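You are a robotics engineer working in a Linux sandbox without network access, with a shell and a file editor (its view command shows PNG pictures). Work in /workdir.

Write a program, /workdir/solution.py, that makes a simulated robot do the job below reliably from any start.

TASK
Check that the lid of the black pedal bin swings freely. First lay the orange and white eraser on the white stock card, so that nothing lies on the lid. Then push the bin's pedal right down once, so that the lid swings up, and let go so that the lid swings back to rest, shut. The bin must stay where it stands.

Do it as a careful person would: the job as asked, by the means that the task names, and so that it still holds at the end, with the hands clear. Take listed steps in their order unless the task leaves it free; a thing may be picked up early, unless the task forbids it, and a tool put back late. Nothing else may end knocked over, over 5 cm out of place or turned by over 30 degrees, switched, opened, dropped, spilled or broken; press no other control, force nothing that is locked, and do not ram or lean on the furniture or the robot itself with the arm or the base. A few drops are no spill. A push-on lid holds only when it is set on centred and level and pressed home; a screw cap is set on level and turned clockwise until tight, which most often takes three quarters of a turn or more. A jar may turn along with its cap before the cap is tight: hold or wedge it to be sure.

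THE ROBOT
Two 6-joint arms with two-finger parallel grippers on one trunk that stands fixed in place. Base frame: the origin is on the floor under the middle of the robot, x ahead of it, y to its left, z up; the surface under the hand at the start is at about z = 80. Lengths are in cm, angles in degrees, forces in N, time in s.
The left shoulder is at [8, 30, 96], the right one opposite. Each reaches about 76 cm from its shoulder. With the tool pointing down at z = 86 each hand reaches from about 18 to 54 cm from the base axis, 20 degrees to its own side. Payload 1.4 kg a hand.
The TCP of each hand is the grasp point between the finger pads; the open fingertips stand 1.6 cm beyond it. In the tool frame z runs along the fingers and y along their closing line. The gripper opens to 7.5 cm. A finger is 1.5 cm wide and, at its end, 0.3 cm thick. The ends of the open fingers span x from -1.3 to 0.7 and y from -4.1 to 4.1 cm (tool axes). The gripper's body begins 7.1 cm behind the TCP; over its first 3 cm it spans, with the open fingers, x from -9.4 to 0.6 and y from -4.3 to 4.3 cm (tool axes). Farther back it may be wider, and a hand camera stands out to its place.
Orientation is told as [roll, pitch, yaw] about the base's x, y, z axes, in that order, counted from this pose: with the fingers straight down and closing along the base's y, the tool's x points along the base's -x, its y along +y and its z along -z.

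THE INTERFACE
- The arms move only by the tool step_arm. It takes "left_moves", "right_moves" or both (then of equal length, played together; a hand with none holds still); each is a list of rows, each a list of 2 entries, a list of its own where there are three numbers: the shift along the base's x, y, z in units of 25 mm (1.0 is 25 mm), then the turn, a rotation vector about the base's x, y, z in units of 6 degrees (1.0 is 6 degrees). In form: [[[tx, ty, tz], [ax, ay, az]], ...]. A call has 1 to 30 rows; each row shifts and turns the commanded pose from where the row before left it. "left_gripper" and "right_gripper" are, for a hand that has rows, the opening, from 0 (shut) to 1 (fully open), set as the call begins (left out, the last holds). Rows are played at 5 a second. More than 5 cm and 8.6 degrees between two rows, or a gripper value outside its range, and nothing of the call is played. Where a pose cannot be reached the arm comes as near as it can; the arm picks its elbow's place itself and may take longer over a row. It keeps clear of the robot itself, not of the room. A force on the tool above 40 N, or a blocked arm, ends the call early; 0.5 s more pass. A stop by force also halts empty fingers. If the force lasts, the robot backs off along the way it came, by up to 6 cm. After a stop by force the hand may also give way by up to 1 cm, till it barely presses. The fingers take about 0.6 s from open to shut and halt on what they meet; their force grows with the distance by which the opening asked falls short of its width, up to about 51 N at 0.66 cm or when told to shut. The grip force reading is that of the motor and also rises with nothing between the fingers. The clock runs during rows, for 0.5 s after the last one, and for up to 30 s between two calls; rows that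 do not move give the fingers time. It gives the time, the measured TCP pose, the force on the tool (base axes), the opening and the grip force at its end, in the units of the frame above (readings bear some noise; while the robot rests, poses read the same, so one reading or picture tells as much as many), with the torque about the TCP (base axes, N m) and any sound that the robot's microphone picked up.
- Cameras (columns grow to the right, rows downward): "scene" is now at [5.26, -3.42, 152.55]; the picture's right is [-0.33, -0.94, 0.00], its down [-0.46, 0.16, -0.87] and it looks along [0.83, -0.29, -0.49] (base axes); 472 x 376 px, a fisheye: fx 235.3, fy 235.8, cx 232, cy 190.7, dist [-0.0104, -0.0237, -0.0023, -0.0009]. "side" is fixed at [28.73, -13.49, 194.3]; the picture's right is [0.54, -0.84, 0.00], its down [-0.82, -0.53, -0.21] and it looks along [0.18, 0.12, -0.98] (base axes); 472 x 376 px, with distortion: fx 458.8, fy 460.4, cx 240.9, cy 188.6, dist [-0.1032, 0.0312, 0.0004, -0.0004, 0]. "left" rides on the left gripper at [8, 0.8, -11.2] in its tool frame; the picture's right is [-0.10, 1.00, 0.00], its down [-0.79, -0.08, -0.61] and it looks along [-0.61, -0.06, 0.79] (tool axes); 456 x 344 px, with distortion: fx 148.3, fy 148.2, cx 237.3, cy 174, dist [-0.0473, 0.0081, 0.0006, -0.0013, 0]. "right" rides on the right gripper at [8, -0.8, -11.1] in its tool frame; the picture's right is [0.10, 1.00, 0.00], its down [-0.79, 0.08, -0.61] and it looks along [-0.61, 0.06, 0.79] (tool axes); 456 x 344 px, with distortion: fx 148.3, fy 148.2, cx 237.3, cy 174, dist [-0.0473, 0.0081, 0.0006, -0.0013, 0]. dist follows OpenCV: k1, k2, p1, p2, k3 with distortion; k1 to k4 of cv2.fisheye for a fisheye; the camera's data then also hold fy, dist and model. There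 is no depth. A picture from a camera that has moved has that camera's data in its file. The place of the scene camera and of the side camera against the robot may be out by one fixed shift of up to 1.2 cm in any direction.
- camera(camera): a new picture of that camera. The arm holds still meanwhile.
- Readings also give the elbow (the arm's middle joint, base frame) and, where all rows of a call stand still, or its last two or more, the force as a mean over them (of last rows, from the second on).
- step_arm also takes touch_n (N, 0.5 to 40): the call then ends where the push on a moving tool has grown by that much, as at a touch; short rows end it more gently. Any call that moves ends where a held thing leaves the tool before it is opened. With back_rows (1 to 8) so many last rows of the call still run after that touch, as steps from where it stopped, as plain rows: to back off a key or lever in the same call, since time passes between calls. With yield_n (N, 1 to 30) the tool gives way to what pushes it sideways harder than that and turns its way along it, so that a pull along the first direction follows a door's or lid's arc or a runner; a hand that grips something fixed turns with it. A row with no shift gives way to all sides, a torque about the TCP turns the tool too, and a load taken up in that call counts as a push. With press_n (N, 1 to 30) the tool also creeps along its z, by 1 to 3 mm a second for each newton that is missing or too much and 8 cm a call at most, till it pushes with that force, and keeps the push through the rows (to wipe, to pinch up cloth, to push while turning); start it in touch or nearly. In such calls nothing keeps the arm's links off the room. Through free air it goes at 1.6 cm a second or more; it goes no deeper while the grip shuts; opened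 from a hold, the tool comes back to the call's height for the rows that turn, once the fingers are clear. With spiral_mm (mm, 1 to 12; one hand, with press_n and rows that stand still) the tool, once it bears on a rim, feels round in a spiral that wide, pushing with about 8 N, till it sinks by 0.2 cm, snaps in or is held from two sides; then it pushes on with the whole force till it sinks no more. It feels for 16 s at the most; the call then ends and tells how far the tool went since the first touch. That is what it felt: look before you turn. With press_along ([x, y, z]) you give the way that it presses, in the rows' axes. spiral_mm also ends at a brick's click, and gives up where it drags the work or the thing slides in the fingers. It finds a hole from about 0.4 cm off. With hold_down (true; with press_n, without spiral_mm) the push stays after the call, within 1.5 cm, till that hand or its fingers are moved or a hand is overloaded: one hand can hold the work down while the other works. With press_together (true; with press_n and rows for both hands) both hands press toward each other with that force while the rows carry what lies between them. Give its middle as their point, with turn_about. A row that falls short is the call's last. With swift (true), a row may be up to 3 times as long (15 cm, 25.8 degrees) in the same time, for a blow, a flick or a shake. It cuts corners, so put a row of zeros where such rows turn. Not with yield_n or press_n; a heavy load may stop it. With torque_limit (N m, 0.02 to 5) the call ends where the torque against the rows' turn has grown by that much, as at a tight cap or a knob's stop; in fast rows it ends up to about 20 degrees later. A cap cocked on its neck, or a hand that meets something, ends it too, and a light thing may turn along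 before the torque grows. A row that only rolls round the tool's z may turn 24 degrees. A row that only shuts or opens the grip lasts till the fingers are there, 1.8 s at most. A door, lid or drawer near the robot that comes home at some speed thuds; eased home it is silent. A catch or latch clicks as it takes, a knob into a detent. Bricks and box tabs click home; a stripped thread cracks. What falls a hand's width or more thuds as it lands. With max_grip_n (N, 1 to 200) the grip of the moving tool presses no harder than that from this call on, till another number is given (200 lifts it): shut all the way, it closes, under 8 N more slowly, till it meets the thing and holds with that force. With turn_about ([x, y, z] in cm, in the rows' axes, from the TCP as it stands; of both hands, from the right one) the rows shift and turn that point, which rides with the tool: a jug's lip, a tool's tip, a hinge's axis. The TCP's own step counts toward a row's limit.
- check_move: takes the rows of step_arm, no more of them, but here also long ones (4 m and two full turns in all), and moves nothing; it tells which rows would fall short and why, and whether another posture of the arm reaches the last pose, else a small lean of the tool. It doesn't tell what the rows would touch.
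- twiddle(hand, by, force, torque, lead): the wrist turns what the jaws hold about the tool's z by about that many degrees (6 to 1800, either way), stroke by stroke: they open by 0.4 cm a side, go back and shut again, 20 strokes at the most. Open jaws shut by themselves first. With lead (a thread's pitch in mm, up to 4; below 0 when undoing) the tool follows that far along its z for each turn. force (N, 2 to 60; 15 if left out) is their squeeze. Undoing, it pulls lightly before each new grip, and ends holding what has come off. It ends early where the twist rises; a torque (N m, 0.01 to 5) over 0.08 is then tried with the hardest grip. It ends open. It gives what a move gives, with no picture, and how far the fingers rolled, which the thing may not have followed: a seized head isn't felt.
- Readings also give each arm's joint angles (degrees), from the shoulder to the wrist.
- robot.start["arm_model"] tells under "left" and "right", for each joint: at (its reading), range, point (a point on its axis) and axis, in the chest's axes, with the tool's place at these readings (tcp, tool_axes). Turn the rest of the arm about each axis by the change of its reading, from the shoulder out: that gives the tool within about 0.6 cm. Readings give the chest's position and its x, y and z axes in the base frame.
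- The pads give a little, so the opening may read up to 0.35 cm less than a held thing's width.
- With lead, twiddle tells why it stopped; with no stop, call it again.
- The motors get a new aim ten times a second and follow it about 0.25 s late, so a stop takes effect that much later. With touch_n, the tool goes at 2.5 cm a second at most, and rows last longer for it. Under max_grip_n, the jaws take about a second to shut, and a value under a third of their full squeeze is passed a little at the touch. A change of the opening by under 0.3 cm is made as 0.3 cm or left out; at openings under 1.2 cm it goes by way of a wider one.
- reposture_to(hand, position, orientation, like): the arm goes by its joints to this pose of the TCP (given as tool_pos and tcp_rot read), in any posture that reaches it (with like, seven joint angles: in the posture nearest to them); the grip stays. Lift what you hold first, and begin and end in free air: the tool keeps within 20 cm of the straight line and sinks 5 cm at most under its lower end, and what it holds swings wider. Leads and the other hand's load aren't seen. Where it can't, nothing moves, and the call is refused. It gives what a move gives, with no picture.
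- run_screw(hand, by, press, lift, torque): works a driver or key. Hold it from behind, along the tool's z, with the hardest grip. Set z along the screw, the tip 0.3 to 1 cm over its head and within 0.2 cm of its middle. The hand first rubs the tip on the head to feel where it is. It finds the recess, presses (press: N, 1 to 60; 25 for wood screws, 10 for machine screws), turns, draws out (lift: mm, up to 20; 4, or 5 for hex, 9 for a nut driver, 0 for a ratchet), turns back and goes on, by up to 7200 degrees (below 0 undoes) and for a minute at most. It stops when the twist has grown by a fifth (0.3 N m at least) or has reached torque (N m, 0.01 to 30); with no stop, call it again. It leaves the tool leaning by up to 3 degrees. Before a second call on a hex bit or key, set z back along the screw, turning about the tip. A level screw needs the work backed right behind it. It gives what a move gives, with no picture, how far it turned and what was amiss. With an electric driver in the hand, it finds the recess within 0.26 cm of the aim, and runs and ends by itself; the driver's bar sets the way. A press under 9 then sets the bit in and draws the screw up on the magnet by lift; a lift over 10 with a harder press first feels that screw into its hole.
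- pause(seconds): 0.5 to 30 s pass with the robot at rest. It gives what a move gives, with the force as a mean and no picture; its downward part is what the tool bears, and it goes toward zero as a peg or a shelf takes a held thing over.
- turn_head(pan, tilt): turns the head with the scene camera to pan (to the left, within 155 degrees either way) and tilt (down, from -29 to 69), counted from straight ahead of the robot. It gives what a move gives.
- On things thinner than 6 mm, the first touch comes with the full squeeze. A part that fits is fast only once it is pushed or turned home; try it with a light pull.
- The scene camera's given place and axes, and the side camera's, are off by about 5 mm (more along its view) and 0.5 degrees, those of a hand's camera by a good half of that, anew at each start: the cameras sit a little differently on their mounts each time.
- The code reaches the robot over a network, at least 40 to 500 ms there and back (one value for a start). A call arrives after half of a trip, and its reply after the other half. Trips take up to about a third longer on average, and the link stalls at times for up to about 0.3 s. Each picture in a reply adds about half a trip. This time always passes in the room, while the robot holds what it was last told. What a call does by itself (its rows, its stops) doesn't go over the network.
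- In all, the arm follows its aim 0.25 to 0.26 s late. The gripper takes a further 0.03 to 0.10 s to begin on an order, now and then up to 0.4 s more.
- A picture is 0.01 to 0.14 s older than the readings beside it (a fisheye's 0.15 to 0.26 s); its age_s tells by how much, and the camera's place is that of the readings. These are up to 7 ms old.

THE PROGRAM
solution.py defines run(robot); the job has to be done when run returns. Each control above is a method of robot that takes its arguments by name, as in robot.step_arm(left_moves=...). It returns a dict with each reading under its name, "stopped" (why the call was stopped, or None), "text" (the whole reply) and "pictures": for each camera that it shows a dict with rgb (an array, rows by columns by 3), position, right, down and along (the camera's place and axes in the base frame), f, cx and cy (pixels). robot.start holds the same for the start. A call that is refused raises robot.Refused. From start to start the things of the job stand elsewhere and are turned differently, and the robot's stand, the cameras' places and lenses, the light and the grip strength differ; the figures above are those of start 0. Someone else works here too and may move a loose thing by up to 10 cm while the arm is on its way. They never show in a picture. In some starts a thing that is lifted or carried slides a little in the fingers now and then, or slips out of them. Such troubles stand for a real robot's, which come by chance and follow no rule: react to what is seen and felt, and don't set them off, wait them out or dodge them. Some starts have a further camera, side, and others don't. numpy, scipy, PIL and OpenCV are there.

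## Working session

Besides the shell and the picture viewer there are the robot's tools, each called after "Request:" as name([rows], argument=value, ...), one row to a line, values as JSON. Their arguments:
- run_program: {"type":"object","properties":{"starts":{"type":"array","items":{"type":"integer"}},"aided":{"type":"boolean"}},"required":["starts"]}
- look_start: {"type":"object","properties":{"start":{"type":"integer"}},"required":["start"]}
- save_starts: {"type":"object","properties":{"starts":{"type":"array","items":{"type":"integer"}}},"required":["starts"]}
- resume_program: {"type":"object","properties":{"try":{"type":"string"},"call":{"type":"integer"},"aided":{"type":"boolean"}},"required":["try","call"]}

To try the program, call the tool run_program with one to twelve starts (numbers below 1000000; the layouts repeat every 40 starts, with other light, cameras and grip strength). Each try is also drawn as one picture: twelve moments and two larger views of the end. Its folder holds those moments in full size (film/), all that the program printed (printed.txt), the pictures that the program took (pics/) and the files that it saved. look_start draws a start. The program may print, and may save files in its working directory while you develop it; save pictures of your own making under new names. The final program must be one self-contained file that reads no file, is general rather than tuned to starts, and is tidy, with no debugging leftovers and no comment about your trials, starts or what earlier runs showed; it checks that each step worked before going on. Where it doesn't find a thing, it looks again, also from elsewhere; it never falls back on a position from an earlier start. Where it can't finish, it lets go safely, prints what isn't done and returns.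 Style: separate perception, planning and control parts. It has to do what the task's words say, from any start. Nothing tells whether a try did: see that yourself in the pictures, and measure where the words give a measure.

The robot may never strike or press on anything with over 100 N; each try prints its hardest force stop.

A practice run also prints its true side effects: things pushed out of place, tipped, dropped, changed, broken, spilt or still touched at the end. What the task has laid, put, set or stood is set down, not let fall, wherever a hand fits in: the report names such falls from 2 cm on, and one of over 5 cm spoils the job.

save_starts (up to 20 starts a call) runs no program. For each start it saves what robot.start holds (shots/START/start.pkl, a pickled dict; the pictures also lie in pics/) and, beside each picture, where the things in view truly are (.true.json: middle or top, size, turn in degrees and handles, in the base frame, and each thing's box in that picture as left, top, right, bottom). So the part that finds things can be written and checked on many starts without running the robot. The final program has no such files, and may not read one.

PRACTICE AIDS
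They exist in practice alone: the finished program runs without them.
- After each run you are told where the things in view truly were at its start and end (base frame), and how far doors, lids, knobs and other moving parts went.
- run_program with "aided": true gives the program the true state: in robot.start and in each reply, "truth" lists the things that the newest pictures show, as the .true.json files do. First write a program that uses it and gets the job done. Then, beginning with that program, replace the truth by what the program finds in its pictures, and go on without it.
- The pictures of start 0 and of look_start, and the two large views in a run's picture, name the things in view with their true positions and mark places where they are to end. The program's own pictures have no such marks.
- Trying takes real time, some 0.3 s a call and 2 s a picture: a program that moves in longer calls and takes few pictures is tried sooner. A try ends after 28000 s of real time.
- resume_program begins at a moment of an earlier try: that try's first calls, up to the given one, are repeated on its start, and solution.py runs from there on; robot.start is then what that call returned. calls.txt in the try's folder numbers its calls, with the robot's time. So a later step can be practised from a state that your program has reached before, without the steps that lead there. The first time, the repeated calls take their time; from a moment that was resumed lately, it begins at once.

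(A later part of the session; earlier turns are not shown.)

Request:
run_program(starts=[54,57,58,59,60,61,62,63,64,65,66,67], aided=true)

```text
start 54: the program ran to its end; ended at 242 s after 156 calls; force stops 0; side effects: none; picture: runs/023_start54/film.png
truly, at the start (base frame, cm): eraser middle [61.4, -10.2, 119.5], turned 14.0 degrees; stock card middle [62.2, 10.9, 80.0], turned 66.0 degrees; pedal middle [46.5, -10.0, 83.9], turned to -0.0 degrees (shut 0.0, open 6.0); pedal bin middle [60.0, -10.0, 97.2], turned -90.0 degrees; sponge middle [68.0, 33.0, 81.6]; rubber stamp middle [68.0, -38.0, 83.9], turned -90.0 degrees; spray bottle middle [67.5, 48.0, 93.5], turned -70.0 degrees; ink pad middle [77.0, -29.0, 80.8], turned -90.0 degrees; spray bottle trigger middle [66.2, 51.4, 102.5], turned to -0.0 degrees (shut 0.0, open 20.0); pedal bin lid middle [59.9, -10.0, 116.3], turned to -0.0 degrees (shut 0.0, open 94.0)
truly, at the end (base frame, cm): eraser middle [62.3, 10.5, 80.7], turned -19.0 degrees; stock card middle [62.2, 10.5, 80.0], turned 66.0 degrees; pedal middle [46.5, -10.0, 83.9], turned to -0.0 degrees (shut 0.0, open 6.0); spray bottle trigger middle [66.2, 51.4, 102.5], turned to -0.0 degrees (shut 0.0, open 20.0); spray bottle middle [67.5, 48.0, 93.5], turned -70.0 degrees; rubber stamp middle [68.0, -38.0, 83.9], turned -90.0 degrees; sponge middle [68.0, 33.0, 81.6]; pedal bin middle [60.0, -10.0, 97.2], turned -90.0 degrees; pedal bin lid middle [59.9, -10.0, 116.3], turned to -0.0 degrees (shut 0.0, open 94.0)
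truly, parts that move: pedal turns from 0 (shut) to 6 (open) degrees: -0 at the start, -0 to 6.5 on the way, -0 at the end; spray bottle trigger turns from 0 (shut) to 20 (open) degrees: -0 at the start, -0 to -0 on the way, -0 at the end; pedal bin lid turns from 0 (shut) to 94 (open) degrees: -0 at the start, -0 to 32.7 on the way, -0 at the end
Trying again: the left arm stopped: stopped in row 7 (left hand): the held thing left the tool; the commanded pose is now the measured one.
Done: the eraser lies on the card, and the lid swung up and fell shut again.

start 57: the program ran to its end; ended at 213 s after 131 calls; force stops 0; side effects: none; picture: runs/023_start57/film.png
truly, at the start (base frame, cm): eraser middle [60.8, -3.0, 119.4], turned 42.0 degrees; stock card middle [51.1, 15.7, 80.0], turned 52.0 degrees; pedal middle [46.5, -5.0, 83.9], turned to -0.0 degrees (shut 0.0, open 6.0); rubber stamp middle [68.0, -33.0, 83.9], turned -90.0 degrees; sponge middle [68.0, 38.0, 81.6]; pedal bin middle [60.0, -5.0, 97.2], turned -90.0 degrees; spray bottle middle [67.5, 53.0, 93.5], turned -70.0 degrees; ink pad middle [77.0, -24.0, 80.8], turned -90.0 degrees; spray bottle trigger middle [66.2, 56.4, 102.5], turned to -0.0 degrees (shut 0.0, open 20.0); pedal bin lid middle [59.9, -5.0, 116.3], turned to -0.0 degrees (shut 0.0, open 94.0)
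truly, at the end (base frame, cm): eraser middle [51.5, 15.8, 80.7], turned 35.0 degrees; stock card middle [51.3, 16.1, 80.0], turned 52.0 degrees; pedal middle [46.5, -5.0, 83.9], turned to -0.0 degrees (shut 0.0, open 6.0); spray bottle trigger middle [66.2, 56.4, 102.5], turned to -0.0 degrees (shut 0.0, open 20.0); spray bottle middle [67.5, 53.0, 93.5], turned -70.0 degrees; rubber stamp middle [68.0, -33.0, 83.9], turned -90.0 degrees; sponge middle [68.0, 38.0, 81.6]; pedal bin middle [60.0, -5.0, 97.2], turned -90.0 degrees
truly, parts that move: pedal turns from 0 (shut) to 6 (open) degrees: -0 at the start, -0 to 6.5 on the way, -0 at the end; spray bottle trigger turns from 0 (shut) to 20 (open) degrees: -0 at the start, -0 to -0 on the way, -0 at the end; pedal bin lid turns from 0 (shut) to 94 (open) degrees: -0 at the start, -0 to 42.4 on the way, -0 at the end
Done: the eraser lies on the card, and the lid swung up and fell shut again.

start 58: the program ran to its end; ended at 132 s after 84 calls; force stops 0; side effects: none; picture: runs/023_start58/film.png
truly, at the start (base frame, cm): eraser middle [61.5, -15.1, 119.5], turned 47.0 degrees; stock card middle [58.7, 12.0, 80.0], turned 2.0 degrees; pedal middle [46.5, -15.0, 83.9], turned to -0.0 degrees (shut 0.0, open 6.0); pedal bin middle [60.0, -15.0, 97.2], turned -90.0 degrees; sponge middle [68.0, 28.0, 81.6]; spray bottle middle [67.5, 43.0, 93.5], turned -70.0 degrees; rubber stamp middle [68.0, -43.0, 83.9], turned -90.0 degrees; spray bottle trigger middle [66.2, 46.4, 102.5], turned to -0.0 degrees (shut 0.0, open 20.0); ink pad middle [77.0, -34.0, 80.8], turned -90.0 degrees; pedal bin lid middle [59.9, -15.0, 116.3], turned to -0.0 degrees (shut 0.0, open 94.0)
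truly, at the end (base frame, cm): eraser middle [59.0, 12.4, 80.7], turned 26.0 degrees; stock card middle [58.6, 11.9, 80.0], turned 2.0 degrees; pedal middle [46.5, -15.0, 83.9], turned to -0.0 degrees (shut 0.0, open 6.0); spray bottle trigger middle [66.2, 46.4, 102.5], turned to -0.0 degrees (shut 0.0, open 20.0); spray bottle middle [67.5, 43.0, 93.5], turned -70.0 degrees; pedal bin middle [60.0, -15.0, 97.2], turned -90.0 degrees; pedal bin lid middle [59.9, -15.0, 116.3], turned to -0.0 degrees (shut 0.0, open 94.0); rubber stamp middle [68.0, -43.0, 83.9], turned -90.0 degrees; sponge middle [68.0, 28.0, 81.6]
truly, parts that move: pedal turns from 0 (shut) to 6 (open) degrees: -0 at the start, -0 to 6.5 on the way, -0 at the end; spray bottle trigger turns from 0 (shut) to 20 (open) degrees: -0 at the start, -0 to -0 on the way, -0 at the end; pedal bin lid turns from 0 (shut) to 94 (open) degrees: -0 at the start, -0 to 40 on the way, -0 at the end
Done: the eraser lies on the card, and the lid swung up and fell shut again.

start 59: the program ran to its end; ended at 177 s after 94 calls; force stops 0; side effects: none; picture: runs/023_start59/film.png
truly, at the start (base frame, cm): eraser middle [56.0, -1.1, 119.3], turned 6.0 degrees; stock card middle [36.3, 23.1, 80.0], turned 126.0 degrees; pedal middle [41.5, -5.0, 83.9], turned to -0.0 degrees (shut 0.0, open 6.0); rubber stamp middle [63.0, -33.0, 83.9], turned -90.0 degrees; sponge middle [63.0, 38.0, 81.6]; pedal bin middle [55.0, -5.0, 97.2], turned -90.0 degrees; spray bottle middle [62.5, 53.0, 93.5], turned -70.0 degrees; ink pad middle [72.0, -24.0, 80.8], turned -90.0 degrees; pedal bin lid middle [54.9, -5.0, 116.3], turned to -0.0 degrees (shut 0.0, open 94.0); print key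 middle [71.2, -56.6, 85.2], slid to -0.0 (shut 0.0, open 0.3); price card middle [80.3, 20.0, 84.4], turned -90.0 degrees; clear key middle [71.2, -59.8, 85.2], slid to -0.0 (shut 0.0, open 0.3); microfibre cloth middle [81.2, 42.7, 81.9], its own corners [[85.3, 53.1, 80.3], [90.8, 40.3, 80.3], [73.9, 35.5, 80.3], [81.5, 48.3, 84.5]], 32% lying open; label roll middle [83.0, -24.0, 83.1], turned -90.0 degrees; power slider middle [70.1, -62.9, 85.6], slid to 0.0 (shut 0.0, open 1.6)
truly, at the end (base frame, cm): eraser middle [37.5, 22.2, 80.7], turned -34.0 degrees; stock card middle [36.6, 22.5, 80.0], turned 126.0 degrees; pedal middle [41.5, -5.0, 83.9], turned to -0.0 degrees (shut 0.0, open 6.0); spray bottle middle [62.5, 53.0, 93.5], turned -70.0 degrees; rubber stamp middle [63.0, -33.0, 83.9], turned -90.0 degrees; sponge middle [63.0, 38.0, 81.6]; pedal bin middle [55.0, -5.0, 97.2], turned -90.0 degrees; pedal bin lid middle [54.9, -5.0, 116.3], turned to -0.0 degrees (shut 0.0, open 94.0)
truly, parts that move: pedal turns from 0 (shut) to 6 (open) degrees: -0 at the start, -0 to 6.5 on the way, -0 at the end; pedal bin lid turns from 0 (shut) to 94 (open) degrees: -0 at the start, -0 to 38.4 on the way, -0 at the end; print key slides from 0 (shut) to 3 (open) mm: -0 at the start, -0 to -0 on the way, -0 at the end; clear key slides from 0 (shut) to 3 (open) mm: -0 at the start, -0 to -0 on the way, -0 at the end; power slider slides from 0 (shut) to 16 (open) mm: 0 at the start, 0 to 0 on the way, 0 at the end
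Trying again: the eraser isn't where it was.
Done: the eraser lies on the card, and the lid swung up and fell shut again.

start 60: the program ran to its end; ended at 133 s after 85 calls; force stops 0; side effects: none; picture: runs/023_start60/film.png
truly, at the start (base frame, cm): eraser middle [51.6, -5.6, 119.3], turned 109.0 degrees; stock card middle [48.9, 16.0, 80.0], turned -23.0 degrees; pedal middle [41.5, -5.0, 83.9], turned to -0.0 degrees (shut 0.0, open 6.0); rubber stamp middle [63.0, -33.0, 83.9], turned -90.0 degrees; sponge middle [63.0, 38.0, 81.6]; pedal bin middle [55.0, -5.0, 97.2], turned -90.0 degrees; ink pad middle [72.0, -24.0, 80.8], turned -90.0 degrees; spray bottle middle [62.5, 53.0, 93.5], turned -70.0 degrees; spray bottle trigger middle [61.2, 56.4, 102.5], turned to -0.0 degrees (shut 0.0, open 20.0); pedal bin lid middle [54.9, -5.0, 116.3], turned to -0.0 degrees (shut 0.0, open 94.0); print key middle [71.2, -56.6, 85.2], slid to -0.0 (shut 0.0, open 0.3); price card middle [80.3, 20.0, 84.4], turned -90.0 degrees; clear key middle [71.2, -59.8, 85.2], slid to -0.0 (shut 0.0, open 0.3); microfibre cloth middle [81.2, 42.7, 81.9], its own corners [[85.3, 53.1, 80.3], [90.8, 40.3, 80.3], [73.9, 35.5, 80.3], [81.5, 48.3, 84.5]], 32% lying open; label roll middle [83.0, -24.0, 83.1], turned -90.0 degrees; power slider middle [70.1, -62.9, 85.6], slid to 0.0 (shut 0.0, open 1.6)
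truly, at the end (base frame, cm): eraser middle [49.5, 15.9, 80.7], turned 161.0 degrees; stock card middle [49.0, 16.0, 80.0], turned -23.0 degrees; pedal middle [41.5, -5.0, 83.9], turned to -0.0 degrees (shut 0.0, open 6.0); spray bottle trigger middle [61.2, 56.4, 102.5], turned to -0.0 degrees (shut 0.0, open 20.0); spray bottle middle [62.5, 53.0, 93.5], turned -70.0 degrees; rubber stamp middle [63.0, -33.0, 83.9], turned -90.0 degrees; sponge middle [63.0, 38.0, 81.6]; pedal bin middle [55.0, -5.0, 97.2], turned -90.0 degrees; pedal bin lid middle [54.9, -5.0, 116.3], turned to -0.0 degrees (shut 0.0, open 94.0)
truly, parts that move: pedal turns from 0 (shut) to 6 (open) degrees: -0 at the start, -0 to 6.5 on the way, -0 at the end; spray bottle trigger turns from 0 (shut) to 20 (open) degrees: -0 at the start, -0 to -0 on the way, -0 at the end; pedal bin lid turns from 0 (shut) to 94 (open) degrees: -0 at the start, -0 to 33 on the way, -0 at the end; print key slides from 0 (shut) to 3 (open) mm: -0 at the start, -0 to -0 on the way, -0 at the end; clear key slides from 0 (shut) to 3 (open) mm: -0 at the start, -0 to -0 on the way, -0 at the end; power slider slides from 0 (shut) to 16 (open) mm: 0 at the start, 0 to 0 on the way, 0 at the end
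Done: the eraser lies on the card, and the lid swung up and fell shut again.

start 61: the program ran to its end; ended at 139 s after 89 calls; force stops 0; side effects: none; picture: runs/023_start61/film.png
truly, at the start (base frame, cm): eraser middle [57.8, -11.4, 119.4], turned 153.0 degrees; stock card middle [59.1, 11.8, 80.0], turned -61.0 degrees; pedal middle [46.5, -10.0, 83.9], turned to -0.0 degrees (shut 0.0, open 6.0); pedal bin middle [60.0, -10.0, 97.2], turned -90.0 degrees; sponge middle [68.0, 33.0, 81.6]; rubber stamp middle [68.0, -38.0, 83.9], turned -90.0 degrees; spray bottle middle [67.5, 48.0, 93.5], turned -70.0 degrees; ink pad middle [77.0, -29.0, 80.8], turned -90.0 degrees; spray bottle trigger middle [66.2, 51.4, 102.5], turned to -0.0 degrees (shut 0.0, open 20.0); pedal bin lid middle [59.9, -10.0, 116.3], turned to -0.0 degrees (shut 0.0, open 94.0)
truly, at the end (base frame, cm): eraser middle [60.1, 13.4, 80.7], turned 146.0 degrees; stock card middle [59.5, 12.3, 80.0], turned -61.0 degrees; pedal middle [46.5, -10.0, 83.9], turned to -0.0 degrees (shut 0.0, open 6.0); spray bottle trigger middle [66.2, 51.4, 102.5], turned to -0.0 degrees (shut 0.0, open 20.0); spray bottle middle [67.5, 48.0, 93.5], turned -70.0 degrees; rubber stamp middle [68.0, -38.0, 83.9], turned -90.0 degrees; sponge middle [68.0, 33.0, 81.6]; pedal bin middle [60.0, -10.0, 97.2], turned -90.0 degrees; pedal bin lid middle [59.9, -10.0, 116.3], turned to -0.0 degrees (shut 0.0, open 94.0)
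truly, parts that move: pedal turns from 0 (shut) to 6 (open) degrees: -0 at the start, -0 to 6.5 on the way, -0 at the end; spray bottle trigger turns from 0 (shut) to 20 (open) degrees: -0 at the start, -0 to -0 on the way, -0 at the end; pedal bin lid turns from 0 (shut) to 94 (open) degrees: -0 at the start, -0 to 31.6 on the way, -0 at the end
Done: the eraser lies on the card, and the lid swung up and fell shut again.

start 62: the program ran to its end; ended at 129 s after 83 calls; force stops 0; side effects: none; picture: runs/023_start62/film.png
truly, at the start (base frame, cm): eraser middle [60.5, -2.3, 119.4], turned -17.0 degrees; stock card middle [48.9, 18.4, 80.0], turned -138.0 degrees; pedal middle [46.5, -5.0, 83.9], turned to -0.0 degrees (shut 0.0, open 6.0); rubber stamp middle [68.0, -33.0, 83.9], turned -90.0 degrees; sponge middle [68.0, 38.0, 81.6]; pedal bin middle [60.0, -5.0, 97.2], turned -90.0 degrees; spray bottle middle [67.5, 53.0, 93.5], turned -70.0 degrees; ink pad middle [77.0, -24.0, 80.8], turned -90.0 degrees; spray bottle trigger middle [66.2, 56.4, 102.5], turned to -0.0 degrees (shut 0.0, open 20.0); pedal bin lid middle [59.9, -5.0, 116.3], turned to -0.0 degrees (shut 0.0, open 94.0)
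truly, at the end (base frame, cm): eraser middle [49.3, 18.3, 80.7], turned 5.0 degrees; stock card middle [48.9, 18.4, 80.0], turned -138.0 degrees; pedal middle [46.5, -5.0, 83.9], turned to -0.0 degrees (shut 0.0, open 6.0); spray bottle trigger middle [66.2, 56.4, 102.5], turned to -0.0 degrees (shut 0.0, open 20.0); spray bottle middle [67.5, 53.0, 93.5], turned -70.0 degrees; rubber stamp middle [68.0, -33.0, 83.9], turned -90.0 degrees; sponge middle [68.0, 38.0, 81.6]
truly, parts that move: pedal turns from 0 (shut) to 6 (open) degrees: -0 at the start, -0 to 6.5 on the way, -0 at the end; spray bottle trigger turns from 0 (shut) to 20 (open) degrees: -0 at the start, -0 to -0 on the way, -0 at the end; pedal bin lid turns from 0 (shut) to 94 (open) degrees: -0 at the start, -0 to 32.7 on the way, -0 at the end
Done: the eraser lies on the card, and the lid swung up and fell shut again.

start 63: the program ran to its end; ended at 146 s after 88 calls; force stops 0; side effects: none; picture: runs/023_start63/film.png
truly, at the start (base frame, cm): eraser middle [54.1, -9.7, 119.5], turned -20.0 degrees; stock card middle [44.2, 24.9, 80.0], turned 53.0 degrees; pedal middle [41.5, -10.0, 83.9], turned to -0.0 degrees (shut 0.0, open 6.0); sponge middle [63.0, 33.0, 81.6]; pedal bin middle [55.0, -10.0, 97.2], turned -90.0 degrees; rubber stamp middle [63.0, -38.0, 83.9], turned -90.0 degrees; spray bottle middle [62.5, 48.0, 93.5], turned -70.0 degrees; ink pad middle [72.0, -29.0, 80.8], turned -90.0 degrees; spray bottle trigger middle [61.2, 51.4, 102.5], turned to -0.0 degrees (shut 0.0, open 20.0); pedal bin lid middle [54.9, -10.0, 116.3], turned to -0.0 degrees (shut 0.0, open 94.0); microfibre cloth middle [81.2, 37.7, 81.9], its own corners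 [[85.3, 48.1, 80.3], [90.8, 35.3, 80.3], [73.9, 30.5, 80.3], [81.5, 43.3, 84.5]], 32% lying open; price card middle [80.3, 15.0, 84.4], turned -90.0 degrees; label roll middle [83.0, -29.0, 83.1], turned -90.0 degrees; print key middle [71.2, -61.6, 85.2], slid to -0.0 (shut 0.0, open 0.3)
truly, at the end (base frame, cm): eraser middle [45.7, 24.2, 80.7], turned 10.0 degrees; stock card middle [44.7, 24.4, 80.0], turned 53.0 degrees; pedal middle [41.5, -10.0, 83.9], turned to -0.0 degrees (shut 0.0, open 6.0); spray bottle trigger middle [61.2, 51.4, 102.5], turned to -0.0 degrees (shut 0.0, open 20.0); spray bottle middle [62.5, 48.0, 93.5], turned -70.0 degrees; rubber stamp middle [63.0, -38.0, 83.9], turned -90.0 degrees; sponge middle [63.0, 33.0, 81.6]; pedal bin middle [55.0, -10.0, 97.2], turned -90.0 degrees; pedal bin lid middle [54.9, -10.0, 116.3], turned to -0.0 degrees (shut 0.0, open 94.0); ink pad middle [72.0, -29.0, 80.8], turned -90.0 degrees
truly, parts that move: pedal turns from 0 (shut) to 6 (open) degrees: -0 at the start, -0 to 6.5 on the way, -0 at the end; spray bottle trigger turns from 0 (shut) to 20 (open) degrees: -0 at the start, -0 to -0 on the way, -0 at the end; pedal bin lid turns from 0 (shut) to 94 (open) degrees: -0 at the start, -0 to 32.9 on the way, -0 at the end; print key slides from 0 (shut) to 3 (open) mm: -0 at the start, -0 to -0 on the way, -0 at the end
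Done: the eraser lies on the card, and the lid swung up and fell shut again.

start 64: the program ran to its end; ended at 134 s after 87 calls; force stops 0; side effects: none; picture: runs/023_start64/film.png
truly, at the start (base frame, cm): eraser middle [49.0, -2.4, 119.4], turned 92.0 degrees; stock card middle [38.0, 14.5, 80.0], turned -147.0 degrees; pedal middle [36.5, -5.0, 83.9], turned to -0.0 degrees (shut 0.0, open 6.0); rubber stamp middle [58.0, -33.0, 83.9], turned -90.0 degrees; sponge middle [58.0, 38.0, 81.6]; pedal bin middle [50.0, -5.0, 97.2], turned -90.0 degrees; ink pad middle [67.0, -24.0, 80.8], turned -90.0 degrees; spray bottle middle [57.5, 53.0, 93.5], turned -70.0 degrees; spray bottle trigger middle [56.2, 56.4, 102.5], turned to -0.0 degrees (shut 0.0, open 20.0); price card middle [75.3, 20.0, 84.4], turned -90.0 degrees; print key middle [66.2, -56.6, 85.2], slid to -0.0 (shut 0.0, open 0.3); pedal bin lid middle [49.9, -5.0, 116.3], turned to -0.0 degrees (shut 0.0, open 94.0); microfibre cloth middle [76.2, 42.7, 81.9], its own corners [[80.3, 53.1, 80.3], [85.8, 40.3, 80.3], [68.9, 35.5, 80.3], [76.5, 48.3, 84.5]], 32% lying open; label roll middle [78.0, -24.0, 83.1], turned -90.0 degrees; clear key middle [66.2, -59.8, 85.2], slid to -0.0 (shut 0.0, open 0.3); label station lid middle [76.0, -48.5, 88.5], turned to -0.0 degrees (shut 0.0, open 105.0)
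truly, at the end (base frame, cm): eraser middle [37.8, 14.7, 80.7], turned 177.0 degrees; stock card middle [38.6, 14.4, 80.0], turned -146.0 degrees; pedal middle [36.5, -5.0, 83.9], turned to -0.0 degrees (shut 0.0, open 6.0); spray bottle trigger middle [56.2, 56.4, 102.5], turned to -0.0 degrees (shut 0.0, open 20.0); spray bottle middle [57.5, 53.0, 93.5], turned -70.0 degrees; rubber stamp middle [58.0, -33.0, 83.9], turned -90.0 degrees; sponge middle [58.0, 38.0, 81.6]; pedal bin middle [50.0, -5.0, 97.2], turned -90.0 degrees; ink pad middle [67.0, -24.0, 80.8], turned -90.0 degrees; pedal bin lid middle [49.9, -5.0, 116.3], turned to -0.0 degrees (shut 0.0, open 94.0); print key middle [66.2, -56.6, 85.2], slid to -0.0 (shut 0.0, open 0.3); clear key middle [66.2, -59.8, 85.2], slid to -0.0 (shut 0.0, open 0.3); measuring jug middle [58.0, -71.0, 87.2], turned 10.0 degrees; power slider middle [65.1, -62.9, 85.6], slid to 0.0 (shut 0.0, open 1.6)
truly, parts that move: pedal turns from 0 (shut) to 6 (open) degrees: -0 at the start, -0 to 6.5 on the way, -0 at the end; spray bottle trigger turns from 0 (shut) to 20 (open) degrees: -0 at the start, -0 to -0 on the way, -0 at the end; print key slides from 0 (shut) to 3 (open) mm: -0 at the start, -0 to -0 on the way, -0 at the end; pedal bin lid turns from 0 (shut) to 94 (open) degrees: -0 at the start, -0 to 25.4 on the way, -0 at the end; clear key slides from 0 (shut) to 3 (open) mm: -0 at the start, -0 to -0 on the way, -0 at the end; label station lid turns from 0 (shut) to 105 (open) degrees: -0 at the start, -0 to -0 on the way, -0 at the end; power slider slides from 0 (shut) to 16 (open) mm: 0 at the start, 0 to 0 on the way, 0 at the end
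Done: the eraser lies on the card, and the lid swung up and fell shut again.

start 65: the program ran to its end; ended at 176 s after 102 calls; force stops 0; side effects: none; picture: runs/023_start65/film.png
truly, at the start (base frame, cm): eraser middle [52.0, -12.3, 119.4], turned 164.0 degrees; stock card middle [50.3, 12.9, 80.0], turned 107.0 degrees; pedal middle [36.5, -10.0, 83.9], turned to -0.0 degrees (shut 0.0, open 6.0); sponge middle [58.0, 33.0, 81.6]; rubber stamp middle [58.0, -38.0, 83.9], turned -90.0 degrees; pedal bin middle [50.0, -10.0, 97.2], turned -90.0 degrees; spray bottle middle [57.5, 48.0, 93.5], turned -70.0 degrees; ink pad middle [67.0, -29.0, 80.8], turned -90.0 degrees; spray bottle trigger middle [56.2, 51.4, 102.5], turned to -0.0 degrees (shut 0.0, open 20.0); pedal bin lid middle [49.9, -10.0, 116.3], turned to -0.0 degrees (shut 0.0, open 94.0); microfibre cloth middle [76.2, 37.7, 81.9], its own corners [[80.3, 48.1, 80.3], [85.8, 35.3, 80.3], [68.9, 30.5, 80.3], [76.5, 43.3, 84.5]], 32% lying open; label roll middle [78.0, -29.0, 83.1], turned -90.0 degrees; price card middle [75.3, 15.0, 84.4], turned -90.0 degrees; print key middle [66.2, -61.6, 85.2], slid to -0.0 (shut 0.0, open 0.3); price card middle [80.3, 15.0, 84.4], turned -90.0 degrees; label station lid middle [76.0, -53.5, 88.5], turned to -0.0 degrees (shut 0.0, open 105.0)
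truly, at the end (base frame, cm): eraser middle [51.8, 12.5, 80.7], turned 138.0 degrees; stock card middle [50.9, 13.1, 80.0], turned 106.0 degrees; pedal middle [36.5, -10.0, 83.9], turned to -0.0 degrees (shut 0.0, open 6.0); spray bottle trigger middle [56.2, 51.4, 102.5], turned to -0.0 degrees (shut 0.0, open 20.0); spray bottle middle [57.5, 48.0, 93.5], turned -70.0 degrees; rubber stamp middle [58.0, -38.0, 83.9], turned -90.0 degrees; sponge middle [58.0, 33.0, 81.6]; pedal bin middle [50.0, -10.0, 97.2], turned -90.0 degrees; pedal bin lid middle [49.9, -10.0, 116.3], turned to -0.0 degrees (shut 0.0, open 94.0); ink pad middle [67.0, -29.0, 80.8], turned -90.0 degrees
truly, parts that move: pedal turns from 0 (shut) to 6 (open) degrees: -0 at the start, -0 to 6.5 on the way, -0 at the end; spray bottle trigger turns from 0 (shut) to 20 (open) degrees: -0 at the start, -0 to -0 on the way, -0 at the end; pedal bin lid turns from 0 (shut) to 94 (open) degrees: -0 at the start, -0 to 38.9 on the way, -0 at the end; print key slides from 0 (shut) to 3 (open) mm: -0 at the start, -0 to -0 on the way, -0 at the end; label station lid turns from 0 (shut) to 105 (open) degrees: -0 at the start, -0 to -0 on the way, -0 at the end; clear key slides from 0 (shut) to 3 (open) mm: -0 at the start, -0 to -0 on the way, -0 at the end
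Trying again: the eraser isn't where it was.
Done: the eraser lies on the card, and the lid swung up and fell shut again.

start 66: the program ran to its end; ended at 210 s after 123 calls; force stops 0; side effects: none; picture: runs/023_start66/film.png
truly, at the start (base frame, cm): eraser middle [56.3, -4.1, 119.5], turned 13.0 degrees; stock card middle [58.1, 22.2, 80.0], turned 104.0 degrees; pedal middle [41.5, -5.0, 83.9], turned to -0.0 degrees (shut 0.0, open 6.0); rubber stamp middle [63.0, -33.0, 83.9], turned -90.0 degrees; sponge middle [63.0, 38.0, 81.6]; pedal bin middle [55.0, -5.0, 97.2], turned -90.0 degrees; spray bottle middle [62.5, 53.0, 93.5], turned -70.0 degrees; ink pad middle [72.0, -24.0, 80.8], turned -90.0 degrees; spray bottle trigger middle [61.2, 56.4, 102.5], turned to -0.0 degrees (shut 0.0, open 20.0); pedal bin lid middle [54.9, -5.0, 116.3], turned to -0.0 degrees (shut 0.0, open 94.0); print key middle [71.2, -56.6, 85.2], slid to -0.0 (shut 0.0, open 0.3); price card middle [80.3, 20.0, 84.4], turned -90.0 degrees; clear key middle [71.2, -59.8, 85.2], slid to -0.0 (shut 0.0, open 0.3); microfibre cloth middle [81.2, 42.7, 81.9], its own corners [[85.3, 53.1, 80.3], [90.8, 40.3, 80.3], [73.9, 35.5, 80.3], [81.5, 48.3, 84.5]], 32% lying open; label roll middle [83.0, -24.0, 83.1], turned -90.0 degrees; power slider middle [70.1, -62.9, 85.6], slid to 0.0 (shut 0.0, open 1.6)
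truly, at the end (base frame, cm): eraser middle [58.0, 22.0, 80.7], turned -52.0 degrees; stock card middle [57.9, 21.9, 80.0], turned 104.0 degrees; pedal middle [41.5, -5.0, 83.9], turned to -0.0 degrees (shut 0.0, open 6.0); spray bottle trigger middle [61.2, 56.4, 102.5], turned to -0.0 degrees (shut 0.0, open 20.0); spray bottle middle [62.5, 53.0, 93.5], turned -70.0 degrees; rubber stamp middle [63.0, -33.0, 83.9], turned -90.0 degrees; sponge middle [63.0, 38.0, 81.6]; pedal bin middle [55.0, -5.0, 97.2], turned -90.0 degrees; pedal bin lid middle [54.9, -5.0, 116.3], turned to -0.0 degrees (shut 0.0, open 94.0)
truly, parts that move: pedal turns from 0 (shut) to 6 (open) degrees: -0 at the start, -0 to 6.5 on the way, -0 at the end; spray bottle trigger turns from 0 (shut) to 20 (open) degrees: -0 at the start, -0 to -0 on the way, -0 at the end; pedal bin lid turns from 0 (shut) to 94 (open) degrees: -0 at the start, -0 to 44.5 on the way, -0 at the end; print key slides from 0 (shut) to 3 (open) mm: -0 at the start, -0 to -0 on the way, -0 at the end; clear key slides from 0 (shut) to 3 (open) mm: -0 at the start, -0 to -0 on the way, -0 at the end; power slider slides from 0 (shut) to 16 (open) mm: 0 at the start, 0 to 0 on the way, 0 at the end
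Done: the eraser lies on the card, and the lid swung up and fell shut again.

start 67: the program ran to its end; ended at 233 s after 121 calls; force stops 0; side effects: none; picture: runs/023_start67/film.png
truly, at the start (base frame, cm): eraser middle [54.9, -12.4, 119.4], turned 122.0 degrees; stock card middle [38.7, 7.5, 80.0], turned 66.0 degrees; pedal middle [41.5, -15.0, 83.9], turned to -0.0 degrees (shut 0.0, open 6.0); sponge middle [63.0, 28.0, 81.6]; spray bottle middle [62.5, 43.0, 93.5], turned -70.0 degrees; pedal bin middle [55.0, -15.0, 97.2], turned -90.0 degrees; spray bottle trigger middle [61.2, 46.4, 102.5], turned to -0.0 degrees (shut 0.0, open 20.0); rubber stamp middle [63.0, -43.0, 83.9], turned -90.0 degrees; pedal bin lid middle [54.9, -15.0, 116.3], turned to -0.0 degrees (shut 0.0, open 94.0); ink pad middle [72.0, -34.0, 80.8], turned -90.0 degrees; microfibre cloth middle [81.2, 32.7, 81.9], its own corners [[85.3, 43.1, 80.3], [90.8, 30.3, 80.3], [73.9, 25.5, 80.3], [81.5, 38.3, 84.5]], 32% lying open
truly, at the end (base frame, cm): eraser middle [39.9, 6.9, 80.7], turned 158.0 degrees; stock card middle [40.3, 6.6, 80.0], turned 67.0 degrees; pedal middle [41.5, -15.0, 83.9], turned to -0.0 degrees (shut 0.0, open 6.0); spray bottle trigger middle [61.2, 46.4, 102.5], turned to -0.0 degrees (shut 0.0, open 20.0); spray bottle middle [62.5, 43.0, 93.5], turned -70.0 degrees; pedal bin middle [55.0, -15.0, 97.2], turned -90.0 degrees; rubber stamp middle [63.0, -43.0, 83.9], turned -90.0 degrees; pedal bin lid middle [54.9, -15.0, 116.3], turned to -0.0 degrees (shut 0.0, open 94.0); sponge middle [63.0, 28.0, 81.6]; ink pad middle [72.0, -34.0, 80.8], turned -90.0 degrees
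truly, parts that move: pedal turns from 0 (shut) to 6 (open) degrees: -0 at the start, -0 to 6.5 on the way, -0 at the end; spray bottle trigger turns from 0 (shut) to 20 (open) degrees: -0 at the start, -0 to -0 on the way, -0 at the end; pedal bin lid turns from 0 (shut) to 94 (open) degrees: -0 at the start, -0 to 33.5 on the way, -0 at the end
Done: the eraser lies on the card, and the lid swung up and fell shut again.
```

```bash
cd /workdir; ls; ls runs | tail -15; wc -l src/*; cat tools/build.sh; cat tools/tr.sh
```

```text
dev
pics
runs
shots
solution.py
src
start0
tools
view
021_start56
021_start57
022_start0
023_start54
023_start57
023_start58
023_start59
023_start60
023_start61
023_start62
023_start63
023_start64
023_start65
023_start66
023_start67
  179 src/a_geometry.py
  301 src/b_1fit.py
  201 src/b_2things.py
  130 src/b_3eyes.py
  166 src/c_planning.py
  261 src/c_planning2.py
  105 src/d_control.py
  334 src/e_job.py
 1677 total
#!/bin/bash
# build.sh true|dev|final
cd /workdir
case $1 in
 true) cat src/a_geometry.py dev/true_eyes.py src/c_planning.py src/c_planning2.py src/d_control.py src/e_job.py dev/trace.py;;
 dev) cat src/a_geometry.py src/b_*.py src/c_planning.py src/c_planning2.py src/d_control.py src/e_job.py dev/trace.py;;
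 final) cat src/a_geometry.py src/b_*.py src/c_planning.py src/c_planning2.py src/d_control.py src/e_job.py;;
esac > solution.py
python3 -c "import runpy; runpy.run_path('solution.py')"
#!/bin/bash
# tr.sh run [head]
sed 's/  */ /g; s/\[ /[/g' runs/$1/trace.txt | cut -c1-${3:-190} | head -${2:-100}
```

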